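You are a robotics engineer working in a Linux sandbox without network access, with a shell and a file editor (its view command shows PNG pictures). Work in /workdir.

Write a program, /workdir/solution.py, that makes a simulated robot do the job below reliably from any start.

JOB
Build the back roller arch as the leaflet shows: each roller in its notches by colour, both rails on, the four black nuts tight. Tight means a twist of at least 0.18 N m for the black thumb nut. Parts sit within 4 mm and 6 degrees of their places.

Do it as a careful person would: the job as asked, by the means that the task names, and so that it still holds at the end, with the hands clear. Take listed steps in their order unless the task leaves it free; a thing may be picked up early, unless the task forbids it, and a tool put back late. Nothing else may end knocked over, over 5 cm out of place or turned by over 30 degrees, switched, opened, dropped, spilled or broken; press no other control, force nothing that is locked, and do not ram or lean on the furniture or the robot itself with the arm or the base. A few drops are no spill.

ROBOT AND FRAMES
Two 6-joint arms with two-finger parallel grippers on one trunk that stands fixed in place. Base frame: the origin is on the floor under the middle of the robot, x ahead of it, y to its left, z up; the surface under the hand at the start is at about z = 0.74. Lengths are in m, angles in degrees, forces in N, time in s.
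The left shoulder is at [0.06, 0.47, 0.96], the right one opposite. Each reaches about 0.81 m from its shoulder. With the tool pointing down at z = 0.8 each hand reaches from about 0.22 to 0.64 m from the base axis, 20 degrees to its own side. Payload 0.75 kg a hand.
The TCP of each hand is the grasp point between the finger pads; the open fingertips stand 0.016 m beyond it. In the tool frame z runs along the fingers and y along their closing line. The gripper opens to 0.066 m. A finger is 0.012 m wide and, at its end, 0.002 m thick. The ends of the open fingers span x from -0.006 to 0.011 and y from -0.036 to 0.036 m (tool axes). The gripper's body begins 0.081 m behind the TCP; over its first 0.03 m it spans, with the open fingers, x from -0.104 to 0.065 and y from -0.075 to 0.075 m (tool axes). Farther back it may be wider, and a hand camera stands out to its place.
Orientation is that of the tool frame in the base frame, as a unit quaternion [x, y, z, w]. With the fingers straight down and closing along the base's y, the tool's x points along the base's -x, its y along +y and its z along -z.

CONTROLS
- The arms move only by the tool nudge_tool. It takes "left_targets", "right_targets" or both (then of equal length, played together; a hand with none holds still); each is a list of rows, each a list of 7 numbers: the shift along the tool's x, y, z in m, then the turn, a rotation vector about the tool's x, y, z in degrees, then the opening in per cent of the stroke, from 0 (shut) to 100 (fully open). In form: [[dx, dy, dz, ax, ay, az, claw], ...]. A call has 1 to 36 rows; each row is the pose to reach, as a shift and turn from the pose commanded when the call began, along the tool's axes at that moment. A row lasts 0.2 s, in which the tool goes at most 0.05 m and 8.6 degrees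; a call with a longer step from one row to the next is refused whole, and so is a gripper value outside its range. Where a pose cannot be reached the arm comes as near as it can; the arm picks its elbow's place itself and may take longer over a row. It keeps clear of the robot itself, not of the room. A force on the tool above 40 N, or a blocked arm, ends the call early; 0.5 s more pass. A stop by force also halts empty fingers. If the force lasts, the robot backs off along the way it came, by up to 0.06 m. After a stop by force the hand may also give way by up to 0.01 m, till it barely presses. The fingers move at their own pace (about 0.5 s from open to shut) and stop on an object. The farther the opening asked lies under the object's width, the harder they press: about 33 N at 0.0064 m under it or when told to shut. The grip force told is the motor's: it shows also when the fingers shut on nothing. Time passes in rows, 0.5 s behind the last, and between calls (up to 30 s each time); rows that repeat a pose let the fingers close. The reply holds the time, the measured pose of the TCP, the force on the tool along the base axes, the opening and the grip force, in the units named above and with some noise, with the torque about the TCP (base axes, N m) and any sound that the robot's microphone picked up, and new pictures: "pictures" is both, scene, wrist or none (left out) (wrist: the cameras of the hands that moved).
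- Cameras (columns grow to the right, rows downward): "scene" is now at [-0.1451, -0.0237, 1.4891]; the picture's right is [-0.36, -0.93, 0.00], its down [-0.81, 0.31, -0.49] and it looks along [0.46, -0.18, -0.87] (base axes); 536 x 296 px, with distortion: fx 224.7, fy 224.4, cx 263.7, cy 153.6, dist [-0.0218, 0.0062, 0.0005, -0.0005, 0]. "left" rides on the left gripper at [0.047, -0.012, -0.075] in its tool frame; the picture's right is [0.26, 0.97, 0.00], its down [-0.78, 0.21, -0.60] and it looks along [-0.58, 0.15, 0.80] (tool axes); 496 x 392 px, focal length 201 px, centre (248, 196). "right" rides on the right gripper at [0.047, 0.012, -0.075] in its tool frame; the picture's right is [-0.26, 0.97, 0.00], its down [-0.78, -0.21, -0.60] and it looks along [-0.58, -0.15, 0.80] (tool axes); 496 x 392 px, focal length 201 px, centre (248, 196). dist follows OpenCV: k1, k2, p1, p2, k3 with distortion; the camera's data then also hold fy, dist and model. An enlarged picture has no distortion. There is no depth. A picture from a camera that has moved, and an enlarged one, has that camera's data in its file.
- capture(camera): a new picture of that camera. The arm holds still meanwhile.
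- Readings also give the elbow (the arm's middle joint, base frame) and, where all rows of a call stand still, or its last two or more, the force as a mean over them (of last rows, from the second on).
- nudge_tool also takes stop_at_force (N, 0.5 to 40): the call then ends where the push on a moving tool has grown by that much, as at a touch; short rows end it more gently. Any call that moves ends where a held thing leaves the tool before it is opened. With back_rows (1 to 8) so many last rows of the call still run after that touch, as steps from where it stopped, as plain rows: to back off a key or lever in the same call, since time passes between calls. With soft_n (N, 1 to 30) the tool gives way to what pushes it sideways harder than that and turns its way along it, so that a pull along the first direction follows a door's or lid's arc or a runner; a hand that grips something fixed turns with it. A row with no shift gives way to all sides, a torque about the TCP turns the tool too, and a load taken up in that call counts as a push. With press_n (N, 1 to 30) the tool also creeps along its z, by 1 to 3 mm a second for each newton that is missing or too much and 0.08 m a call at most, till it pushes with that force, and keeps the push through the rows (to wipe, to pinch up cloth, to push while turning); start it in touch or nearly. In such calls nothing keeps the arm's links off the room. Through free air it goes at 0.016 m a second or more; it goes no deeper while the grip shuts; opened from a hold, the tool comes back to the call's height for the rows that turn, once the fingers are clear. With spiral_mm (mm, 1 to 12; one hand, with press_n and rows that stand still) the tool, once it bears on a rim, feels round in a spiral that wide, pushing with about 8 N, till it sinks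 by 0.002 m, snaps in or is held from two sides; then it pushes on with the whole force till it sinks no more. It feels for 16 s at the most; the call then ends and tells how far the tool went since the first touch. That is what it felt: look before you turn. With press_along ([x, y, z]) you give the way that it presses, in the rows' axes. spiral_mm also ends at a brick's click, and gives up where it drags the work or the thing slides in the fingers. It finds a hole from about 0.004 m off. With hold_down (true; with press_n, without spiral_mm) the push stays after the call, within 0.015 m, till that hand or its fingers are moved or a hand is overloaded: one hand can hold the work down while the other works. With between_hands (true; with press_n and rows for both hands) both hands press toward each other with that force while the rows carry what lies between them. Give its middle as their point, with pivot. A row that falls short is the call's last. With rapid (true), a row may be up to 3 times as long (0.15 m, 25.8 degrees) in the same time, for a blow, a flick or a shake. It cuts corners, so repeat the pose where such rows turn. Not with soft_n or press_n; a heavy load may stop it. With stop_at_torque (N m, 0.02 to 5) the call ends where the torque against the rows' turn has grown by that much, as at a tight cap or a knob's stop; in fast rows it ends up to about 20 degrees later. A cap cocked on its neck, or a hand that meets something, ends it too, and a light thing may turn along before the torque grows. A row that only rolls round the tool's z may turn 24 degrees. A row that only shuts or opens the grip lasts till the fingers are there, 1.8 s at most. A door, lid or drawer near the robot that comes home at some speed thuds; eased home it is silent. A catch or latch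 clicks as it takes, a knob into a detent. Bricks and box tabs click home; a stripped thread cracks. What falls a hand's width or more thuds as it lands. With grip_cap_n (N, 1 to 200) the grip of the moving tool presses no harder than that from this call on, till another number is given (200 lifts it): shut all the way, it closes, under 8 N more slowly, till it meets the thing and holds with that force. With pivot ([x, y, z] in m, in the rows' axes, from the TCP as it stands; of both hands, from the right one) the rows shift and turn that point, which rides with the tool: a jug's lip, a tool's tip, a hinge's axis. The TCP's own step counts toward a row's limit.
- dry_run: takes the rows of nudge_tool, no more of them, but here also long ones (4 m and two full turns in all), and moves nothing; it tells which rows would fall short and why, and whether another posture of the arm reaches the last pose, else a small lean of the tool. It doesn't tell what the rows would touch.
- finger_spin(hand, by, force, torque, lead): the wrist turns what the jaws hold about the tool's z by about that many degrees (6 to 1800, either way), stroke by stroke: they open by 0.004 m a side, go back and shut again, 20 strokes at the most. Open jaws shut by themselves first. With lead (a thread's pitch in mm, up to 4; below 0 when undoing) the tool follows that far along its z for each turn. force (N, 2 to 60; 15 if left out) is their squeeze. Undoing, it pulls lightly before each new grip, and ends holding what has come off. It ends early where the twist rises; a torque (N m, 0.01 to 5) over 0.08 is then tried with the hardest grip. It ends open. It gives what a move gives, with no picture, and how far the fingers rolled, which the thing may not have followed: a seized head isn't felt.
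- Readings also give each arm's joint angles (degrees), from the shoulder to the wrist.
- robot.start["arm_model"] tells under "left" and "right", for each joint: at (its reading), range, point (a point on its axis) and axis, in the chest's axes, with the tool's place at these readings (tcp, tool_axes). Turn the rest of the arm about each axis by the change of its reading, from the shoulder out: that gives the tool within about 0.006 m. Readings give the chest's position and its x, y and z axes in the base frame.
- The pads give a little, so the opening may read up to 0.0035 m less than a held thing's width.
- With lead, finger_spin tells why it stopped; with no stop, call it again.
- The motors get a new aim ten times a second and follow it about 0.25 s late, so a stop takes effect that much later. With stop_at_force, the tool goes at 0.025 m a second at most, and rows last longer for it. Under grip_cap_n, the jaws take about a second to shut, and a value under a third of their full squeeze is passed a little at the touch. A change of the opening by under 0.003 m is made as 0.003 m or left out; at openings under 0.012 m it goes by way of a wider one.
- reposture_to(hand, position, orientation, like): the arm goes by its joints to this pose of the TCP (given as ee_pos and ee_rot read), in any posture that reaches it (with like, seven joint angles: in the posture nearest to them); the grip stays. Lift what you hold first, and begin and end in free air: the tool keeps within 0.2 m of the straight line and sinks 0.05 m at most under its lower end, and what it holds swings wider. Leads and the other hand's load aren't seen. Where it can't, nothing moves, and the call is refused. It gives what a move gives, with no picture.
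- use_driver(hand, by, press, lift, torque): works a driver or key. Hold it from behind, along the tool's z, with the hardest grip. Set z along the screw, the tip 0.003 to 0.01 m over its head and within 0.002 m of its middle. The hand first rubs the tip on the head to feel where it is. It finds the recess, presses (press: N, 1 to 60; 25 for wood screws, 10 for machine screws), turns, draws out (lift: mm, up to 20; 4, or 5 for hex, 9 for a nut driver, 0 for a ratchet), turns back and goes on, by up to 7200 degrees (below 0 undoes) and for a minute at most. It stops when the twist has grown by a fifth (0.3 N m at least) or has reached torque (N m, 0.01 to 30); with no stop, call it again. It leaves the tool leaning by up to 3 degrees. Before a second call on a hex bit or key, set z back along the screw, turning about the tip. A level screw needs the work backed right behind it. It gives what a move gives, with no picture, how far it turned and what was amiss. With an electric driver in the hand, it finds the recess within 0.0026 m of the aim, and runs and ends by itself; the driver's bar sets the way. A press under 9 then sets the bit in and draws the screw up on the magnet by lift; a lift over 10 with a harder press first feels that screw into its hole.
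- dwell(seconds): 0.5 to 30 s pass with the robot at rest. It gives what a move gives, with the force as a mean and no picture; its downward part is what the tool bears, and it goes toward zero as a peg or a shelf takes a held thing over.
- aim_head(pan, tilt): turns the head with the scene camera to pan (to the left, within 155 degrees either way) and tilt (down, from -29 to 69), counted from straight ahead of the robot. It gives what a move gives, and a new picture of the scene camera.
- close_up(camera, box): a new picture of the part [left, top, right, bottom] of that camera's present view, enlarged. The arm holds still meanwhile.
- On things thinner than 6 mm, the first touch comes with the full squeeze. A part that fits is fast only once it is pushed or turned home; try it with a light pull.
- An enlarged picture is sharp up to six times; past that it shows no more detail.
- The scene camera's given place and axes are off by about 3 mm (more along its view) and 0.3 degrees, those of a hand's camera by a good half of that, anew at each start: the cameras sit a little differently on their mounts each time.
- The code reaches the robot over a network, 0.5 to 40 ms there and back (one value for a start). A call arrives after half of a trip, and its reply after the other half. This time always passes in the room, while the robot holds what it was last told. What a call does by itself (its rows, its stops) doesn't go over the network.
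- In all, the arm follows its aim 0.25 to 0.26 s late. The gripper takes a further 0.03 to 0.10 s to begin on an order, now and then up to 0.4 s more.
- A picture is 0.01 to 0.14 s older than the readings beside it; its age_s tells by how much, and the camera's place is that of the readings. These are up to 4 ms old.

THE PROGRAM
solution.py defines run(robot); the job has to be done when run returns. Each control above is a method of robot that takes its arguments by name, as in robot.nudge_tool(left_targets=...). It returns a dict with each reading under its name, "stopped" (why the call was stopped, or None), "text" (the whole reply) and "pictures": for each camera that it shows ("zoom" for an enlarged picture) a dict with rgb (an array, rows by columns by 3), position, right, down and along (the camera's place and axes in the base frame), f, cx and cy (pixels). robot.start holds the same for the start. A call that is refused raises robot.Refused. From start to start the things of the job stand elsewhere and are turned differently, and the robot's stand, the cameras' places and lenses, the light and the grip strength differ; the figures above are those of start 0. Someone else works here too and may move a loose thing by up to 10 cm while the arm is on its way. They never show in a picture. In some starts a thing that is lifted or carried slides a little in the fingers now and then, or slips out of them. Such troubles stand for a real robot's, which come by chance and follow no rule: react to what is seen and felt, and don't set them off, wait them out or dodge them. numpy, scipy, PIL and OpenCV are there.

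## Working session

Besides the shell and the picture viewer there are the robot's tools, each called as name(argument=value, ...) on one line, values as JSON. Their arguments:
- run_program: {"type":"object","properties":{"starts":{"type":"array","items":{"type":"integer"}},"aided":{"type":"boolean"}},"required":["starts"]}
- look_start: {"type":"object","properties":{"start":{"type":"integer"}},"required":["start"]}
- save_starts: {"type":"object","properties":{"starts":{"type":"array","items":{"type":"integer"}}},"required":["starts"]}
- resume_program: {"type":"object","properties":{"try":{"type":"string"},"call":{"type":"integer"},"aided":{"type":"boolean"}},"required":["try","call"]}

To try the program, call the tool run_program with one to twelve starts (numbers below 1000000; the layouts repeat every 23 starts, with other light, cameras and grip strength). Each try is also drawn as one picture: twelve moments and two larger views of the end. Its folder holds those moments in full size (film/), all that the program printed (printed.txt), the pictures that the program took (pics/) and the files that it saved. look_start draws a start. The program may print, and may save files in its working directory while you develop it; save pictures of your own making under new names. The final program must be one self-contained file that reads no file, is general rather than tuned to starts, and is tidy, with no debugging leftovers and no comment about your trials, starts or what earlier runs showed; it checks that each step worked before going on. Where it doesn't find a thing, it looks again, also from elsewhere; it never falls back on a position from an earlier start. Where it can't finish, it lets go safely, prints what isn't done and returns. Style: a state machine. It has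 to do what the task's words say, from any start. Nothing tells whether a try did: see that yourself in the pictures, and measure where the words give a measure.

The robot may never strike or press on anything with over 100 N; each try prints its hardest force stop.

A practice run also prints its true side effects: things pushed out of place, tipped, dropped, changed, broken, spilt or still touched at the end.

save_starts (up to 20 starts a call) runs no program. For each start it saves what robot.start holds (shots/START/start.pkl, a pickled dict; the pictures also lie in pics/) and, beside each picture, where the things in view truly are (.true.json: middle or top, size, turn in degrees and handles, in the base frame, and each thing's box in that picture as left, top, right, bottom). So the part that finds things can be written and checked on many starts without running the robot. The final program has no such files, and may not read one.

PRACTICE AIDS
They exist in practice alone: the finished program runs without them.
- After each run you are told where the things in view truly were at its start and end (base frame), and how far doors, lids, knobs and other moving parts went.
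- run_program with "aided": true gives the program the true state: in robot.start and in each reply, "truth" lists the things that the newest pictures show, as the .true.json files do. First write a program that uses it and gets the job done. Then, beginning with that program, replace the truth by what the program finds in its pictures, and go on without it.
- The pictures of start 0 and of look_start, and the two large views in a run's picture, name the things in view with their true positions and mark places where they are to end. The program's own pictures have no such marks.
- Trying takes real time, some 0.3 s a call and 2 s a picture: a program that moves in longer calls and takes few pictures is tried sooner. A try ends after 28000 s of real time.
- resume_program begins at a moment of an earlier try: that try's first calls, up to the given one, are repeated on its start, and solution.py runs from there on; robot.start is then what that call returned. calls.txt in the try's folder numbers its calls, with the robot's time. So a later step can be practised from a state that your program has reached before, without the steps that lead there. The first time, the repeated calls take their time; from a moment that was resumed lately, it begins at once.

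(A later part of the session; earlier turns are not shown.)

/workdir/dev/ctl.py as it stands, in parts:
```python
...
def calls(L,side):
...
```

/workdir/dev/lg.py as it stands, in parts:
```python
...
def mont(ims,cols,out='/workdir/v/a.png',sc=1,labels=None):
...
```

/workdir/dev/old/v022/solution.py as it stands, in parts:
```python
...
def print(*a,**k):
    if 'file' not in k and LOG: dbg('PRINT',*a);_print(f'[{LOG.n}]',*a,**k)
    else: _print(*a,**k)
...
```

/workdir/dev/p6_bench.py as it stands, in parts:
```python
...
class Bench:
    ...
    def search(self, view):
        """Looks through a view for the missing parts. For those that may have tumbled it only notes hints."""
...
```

```bash
cd /workdir/dev; cat > q34.py <<'EOF'
import numpy as np
# frame x,y,yaw ; beige,teal,black,black,teal,beige (x,y,yaw) ; rails ; nuts
D={582235:"474 3 -88|468 123 -88,478 -69 -88,472 27 -88,474 -21 -88,471 75 -88,479 -117 -88|529 6 -88,417 1 92|411 166,523 170,536 -159,424 -164",
454972:"515 -95 -85|507 24 -86,523 -167 -86,513 -71 -85,515 -119 -85,511 -24 -86,527 -215 -85|459 -100 -85,571 -91 95|446 65,558 74,472 -264,584 -255",
37119:"499 44 -91|500 164 -91,495 -28 -91,499 68 -91,497 21 -91,498 116 -91,498 -76 -91|554 43 -91,442 45 89|445 210,557 208,440 -120,552 -122",
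549028:"475 45 86|483 165 -94,470 -27 -94,477 69 -94,474 21 -94,478 117 -94,468 -75 -94|418 49 -94,531 41 86|431 214,543 206,407 -115,519 -123",
630003:"479 -8 -90|478 112 -90,482 -80 -90,480 16 -90,480 -32 -89,478 64 -90,480 -128 -89|422 -8 -90,535 -7 90|422 157,534 158,424 -173,536 -172",
254752:"467 -114 -85|458 6 -85,474 -185 -85,466 -90 -85,468 -138 -85,462 -42 -85,479 -233 -85|412 -119 -85,522 -109 95|397 46,508 56,426 -283,538 -273",
224216:"476 -111 -79|455 6 -79,487 -183 -79,473 -88 -79,478 -135 -79,463 -41 -79,499 -229 -80|420 -122 -79,530 -101 101|391 41,501 61,451 -284,561 -263",
402253:"485 -14 -88|482 107 -88,489 -85 -88,484 11 -88,486 -37 -88,483 59 -88,490 -133 -88|541 -11 -88,429 -16 92|423 149,535 154,436 -181,548 -176",
102767:"479 -12 -89|477 108 -89,481 -84 -90,479 12 -89,479 -36 -90,478 60 -90,481 -132 -89|534 -11 -89,423 -12 91|421 153,533 154,425 -177,537 -176",
504826:"480 -110 -84|468 9 -84,487 -182 -84,479 -87 -84,483 -134 -83,474 -39 -84,493 -230 -83|424 -117 -84,536 -104 96|406 48,518 60,443 -280,554 -268",
458832:"494 35 -95|506 155 -95,489 -36 85,495 59 -95,493 11 -95,499 107 -95,485 -84 -95|438 40 -95,549 31 85|453 204,564 195,425 -124,536 -134",
913690:"483 -20 -86|474 99 -86,489 -92 -86,479 4 -87,485 -44 -86,476 51 -86,491 -140 -86|538 -17 -86,427 -24 94|416 141,528 148,438 -189,550 -181"}
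for k,s in D.items():
    f,r,l,n=[np.array([x.split() for x in p.split(',')],float) for p in s.split('|')];f=f[0]
    c=f[0]+1j*f[1];z=lambda a:a[:,0]+1j*a[:,1]-c
    N=z(n);way=(N*np.sign(N.imag)).sum();way/=abs(way)
    loc=lambda a:np.abs(np.c_[(z(a)/way).real,(z(a)/way).imag])
    er=np.hypot(*(loc(r)-np.c_[[120,72,24,24,72,120],np.zeros(6)]).T);el=np.hypot(*(loc(l)-(0,56)).T);en=np.hypot(*(loc(n)-(165,56)).T)
    ang=np.abs((np.r_[r[:,2],l[:,2]]-f[2]+90)%180-90).max()
    print(k,'rollers %.1f rails %.1f nuts %.1f mm, turn %d'%(er.max(),el.max(),en.max(),ang))
EOF
python3 q34.py; cd /workdir/runs; head -12 046_start458832/calls.txt | cut -c1-200; ls 046_start458832; grep -n -i "left the tool\|stopped" 046_start{458832,454972,224216,913690}/calls.txt | grep -v "torque grew" | cut -c1-220 | head -20; md5sum /workdir/solution.py 046_start458832/solution.py
```

```text
582235 rollers 1.3 rails 1.2 nuts 0.8 mm, turn 0
454972 rollers 2.6 rails 0.6 nuts 0.2 mm, turn 1
37119 rollers 2.9 rails 1.0 nuts 0.5 mm, turn 0
549028 rollers 2.2 rails 1.2 nuts 0.7 mm, turn 0
630003 rollers 2.6 rails 1.1 nuts 0.7 mm, turn 1
254752 rollers 1.8 rails 0.8 nuts 0.8 mm, turn 0
224216 rollers 2.4 rails 1.2 nuts 0.6 mm, turn 1
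402253 rollers 2.0 rails 0.8 nuts 1.1 mm, turn 0
102767 rollers 1.1 rails 1.0 nuts 0.7 mm, turn 1
504826 rollers 2.0 rails 0.9 nuts 0.6 mm, turn 1
458832 rollers 1.9 rails 1.1 nuts 1.0 mm, turn 0
913690 rollers 2.4 rails 1.1 nuts 0.6 mm, turn 1
1 0.8 s reposture_to
2 5.5 s nudge_tool
3 6.3 s reposture_to
4 12.4 s nudge_tool
5 13.7 s aim_head
6 13.7 s close_up
7 25.2 s close_up
8 26.7 s close_up
9 29.8 s reposture_to
10 37.7 s nudge_tool
11 38.9 s nudge_tool
12 38.9 s capture
calls.txt
film
film.png
pics
printed.txt
solution.py
f3ff57179c0a9e3b7af2d32ab38d50bd  /workdir/solution.py
f3ff57179c0a9e3b7af2d32ab38d50bd  046_start458832/solution.py
```

```bash
cd /workdir/dev; python3 - <<'EOF'
import glob,cv2,re,numpy as np
from lg import mont
ims=[];labs=[]
for run in sorted(glob.glob('/workdir/runs/046*')):
    ps=sorted(glob.glob(run+'/pics/*zoom*.png'),key=lambda f:int(re.search(r'(\d+)_',f.split('/')[-1]).group(1)))
    ims.append(cv2.imread(ps[-3])[20:260,90:450,::-1]);labs.append(run.split('start')[1])
mont(ims,4,labels=labs)
print(ps[-4:])
EOF
```

```text
['/workdir/runs/046_start913690/pics/887_zoom.png', '/workdir/runs/046_start913690/pics/1011_zoom.png', '/workdir/runs/046_start913690/pics/1012_zoom.png', '/workdir/runs/046_start913690/pics/1013_zoom.png']
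```

View /workdir/v/a.png

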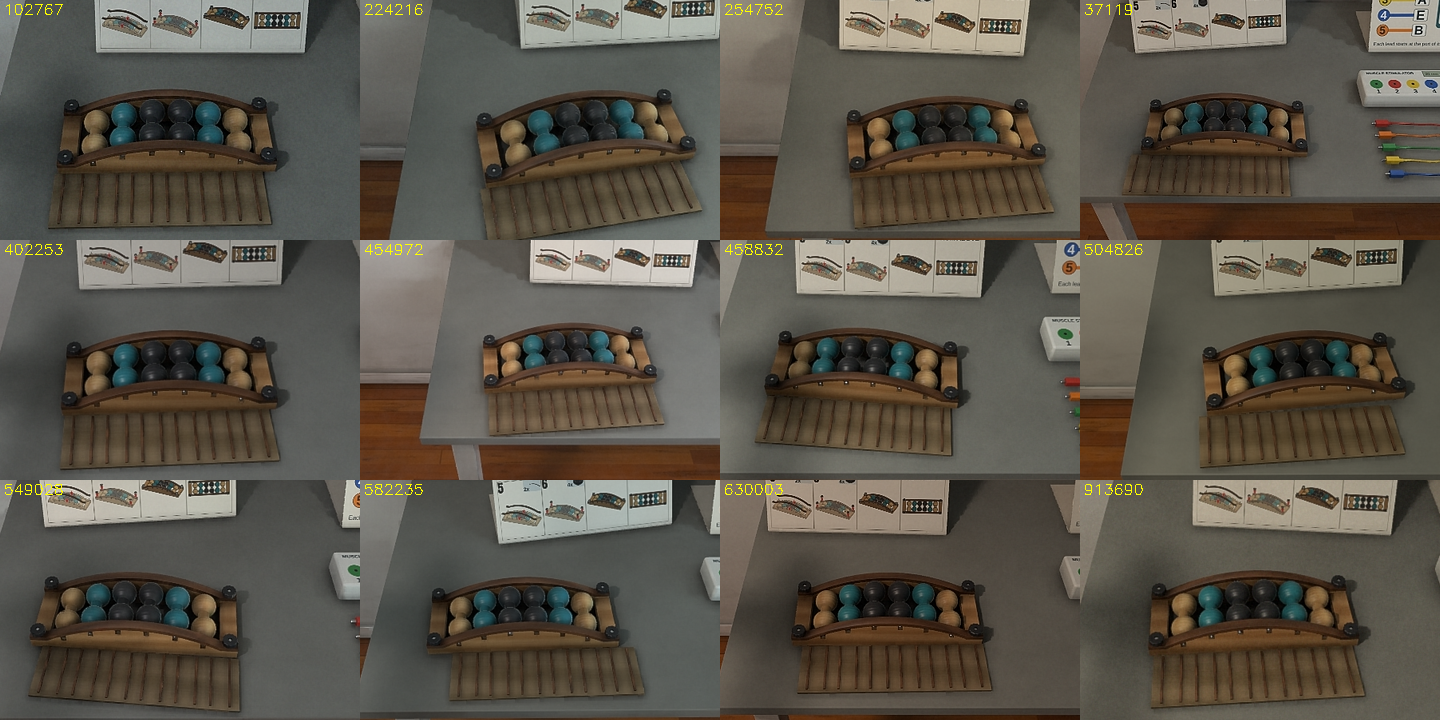

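```bash
cd /workdir/dev; python3 - <<'EOF'
import glob,cv2,re,numpy as np
from lg import mont
ims=[];labs=[]
num=lambda f:int(re.search(r'(\d+)_',f.split('/')[-1]).group(1))
for s in (454972,224216,458832,913690):
    run=f'/workdir/runs/046_start{s}'
    print(s,[l.split()[:2] for l in open(run+'/calls.txt') if 'aim_head' in l])
    ps=sorted(glob.glob(run+'/pics/*.png'),key=num)
    sc=[i for i,p in enumerate(ps) if 'scene' in p and num(p)>0]
    for i in sc[1:-1]:
        ims.append(cv2.imread(ps[i+1])[30:280,60:480,::-1]);labs.append(f'{s} {num(ps[i])}')
mont(ims,5,labels=labs,sc=0.72)
EOF
```

```text
454972 [['5', '13.8'], ['217', '381.3'], ['326', '549.9'], ['393', '646.3'], ['675', '1390.8'], ['1042', '2274.5']]
224216 [['5', '13.8'], ['191', '339.7'], ['334', '536.1'], ['1009', '2135.1'], ['1043', '2189.4']]
458832 [['5', '13.7'], ['134', '259.6'], ['220', '422.7'], ['330', '603.9'], ['405', '727.4'], ['416', '778.2'], ['1076', '2433.8']]
913690 [['5', '13.8'], ['122', '223.5'], ['234', '431.4'], ['397', '666.5'], ['945', '2061.2']]
```

View /workdir/v/a.png

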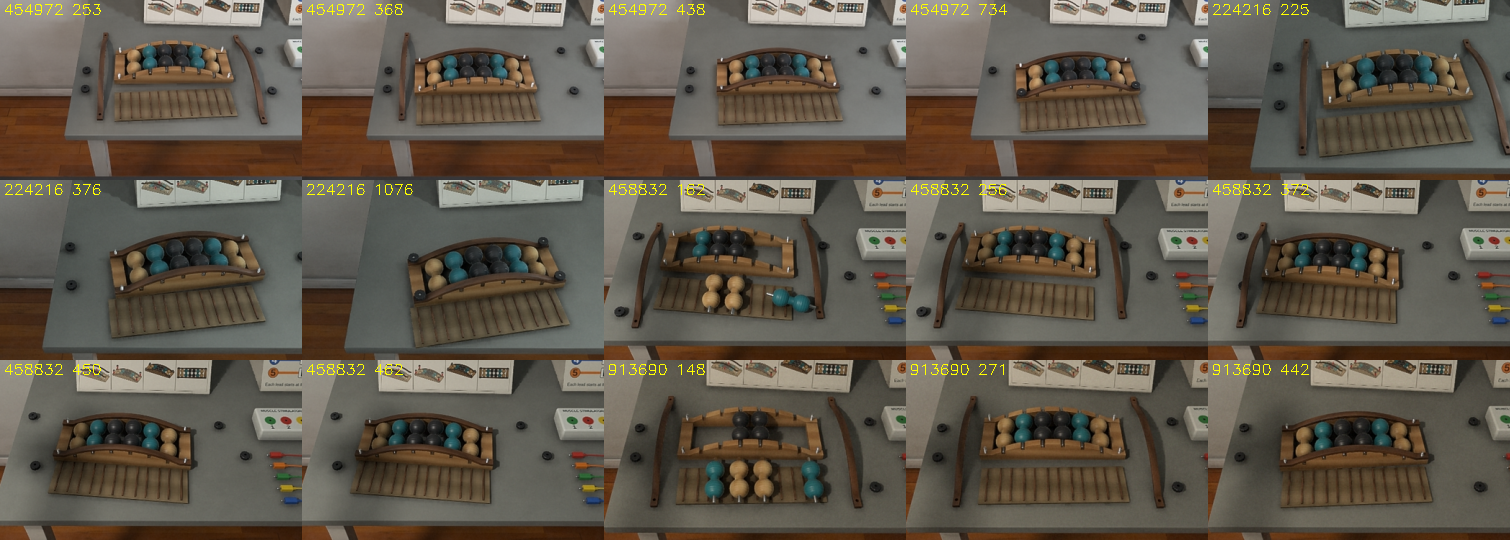

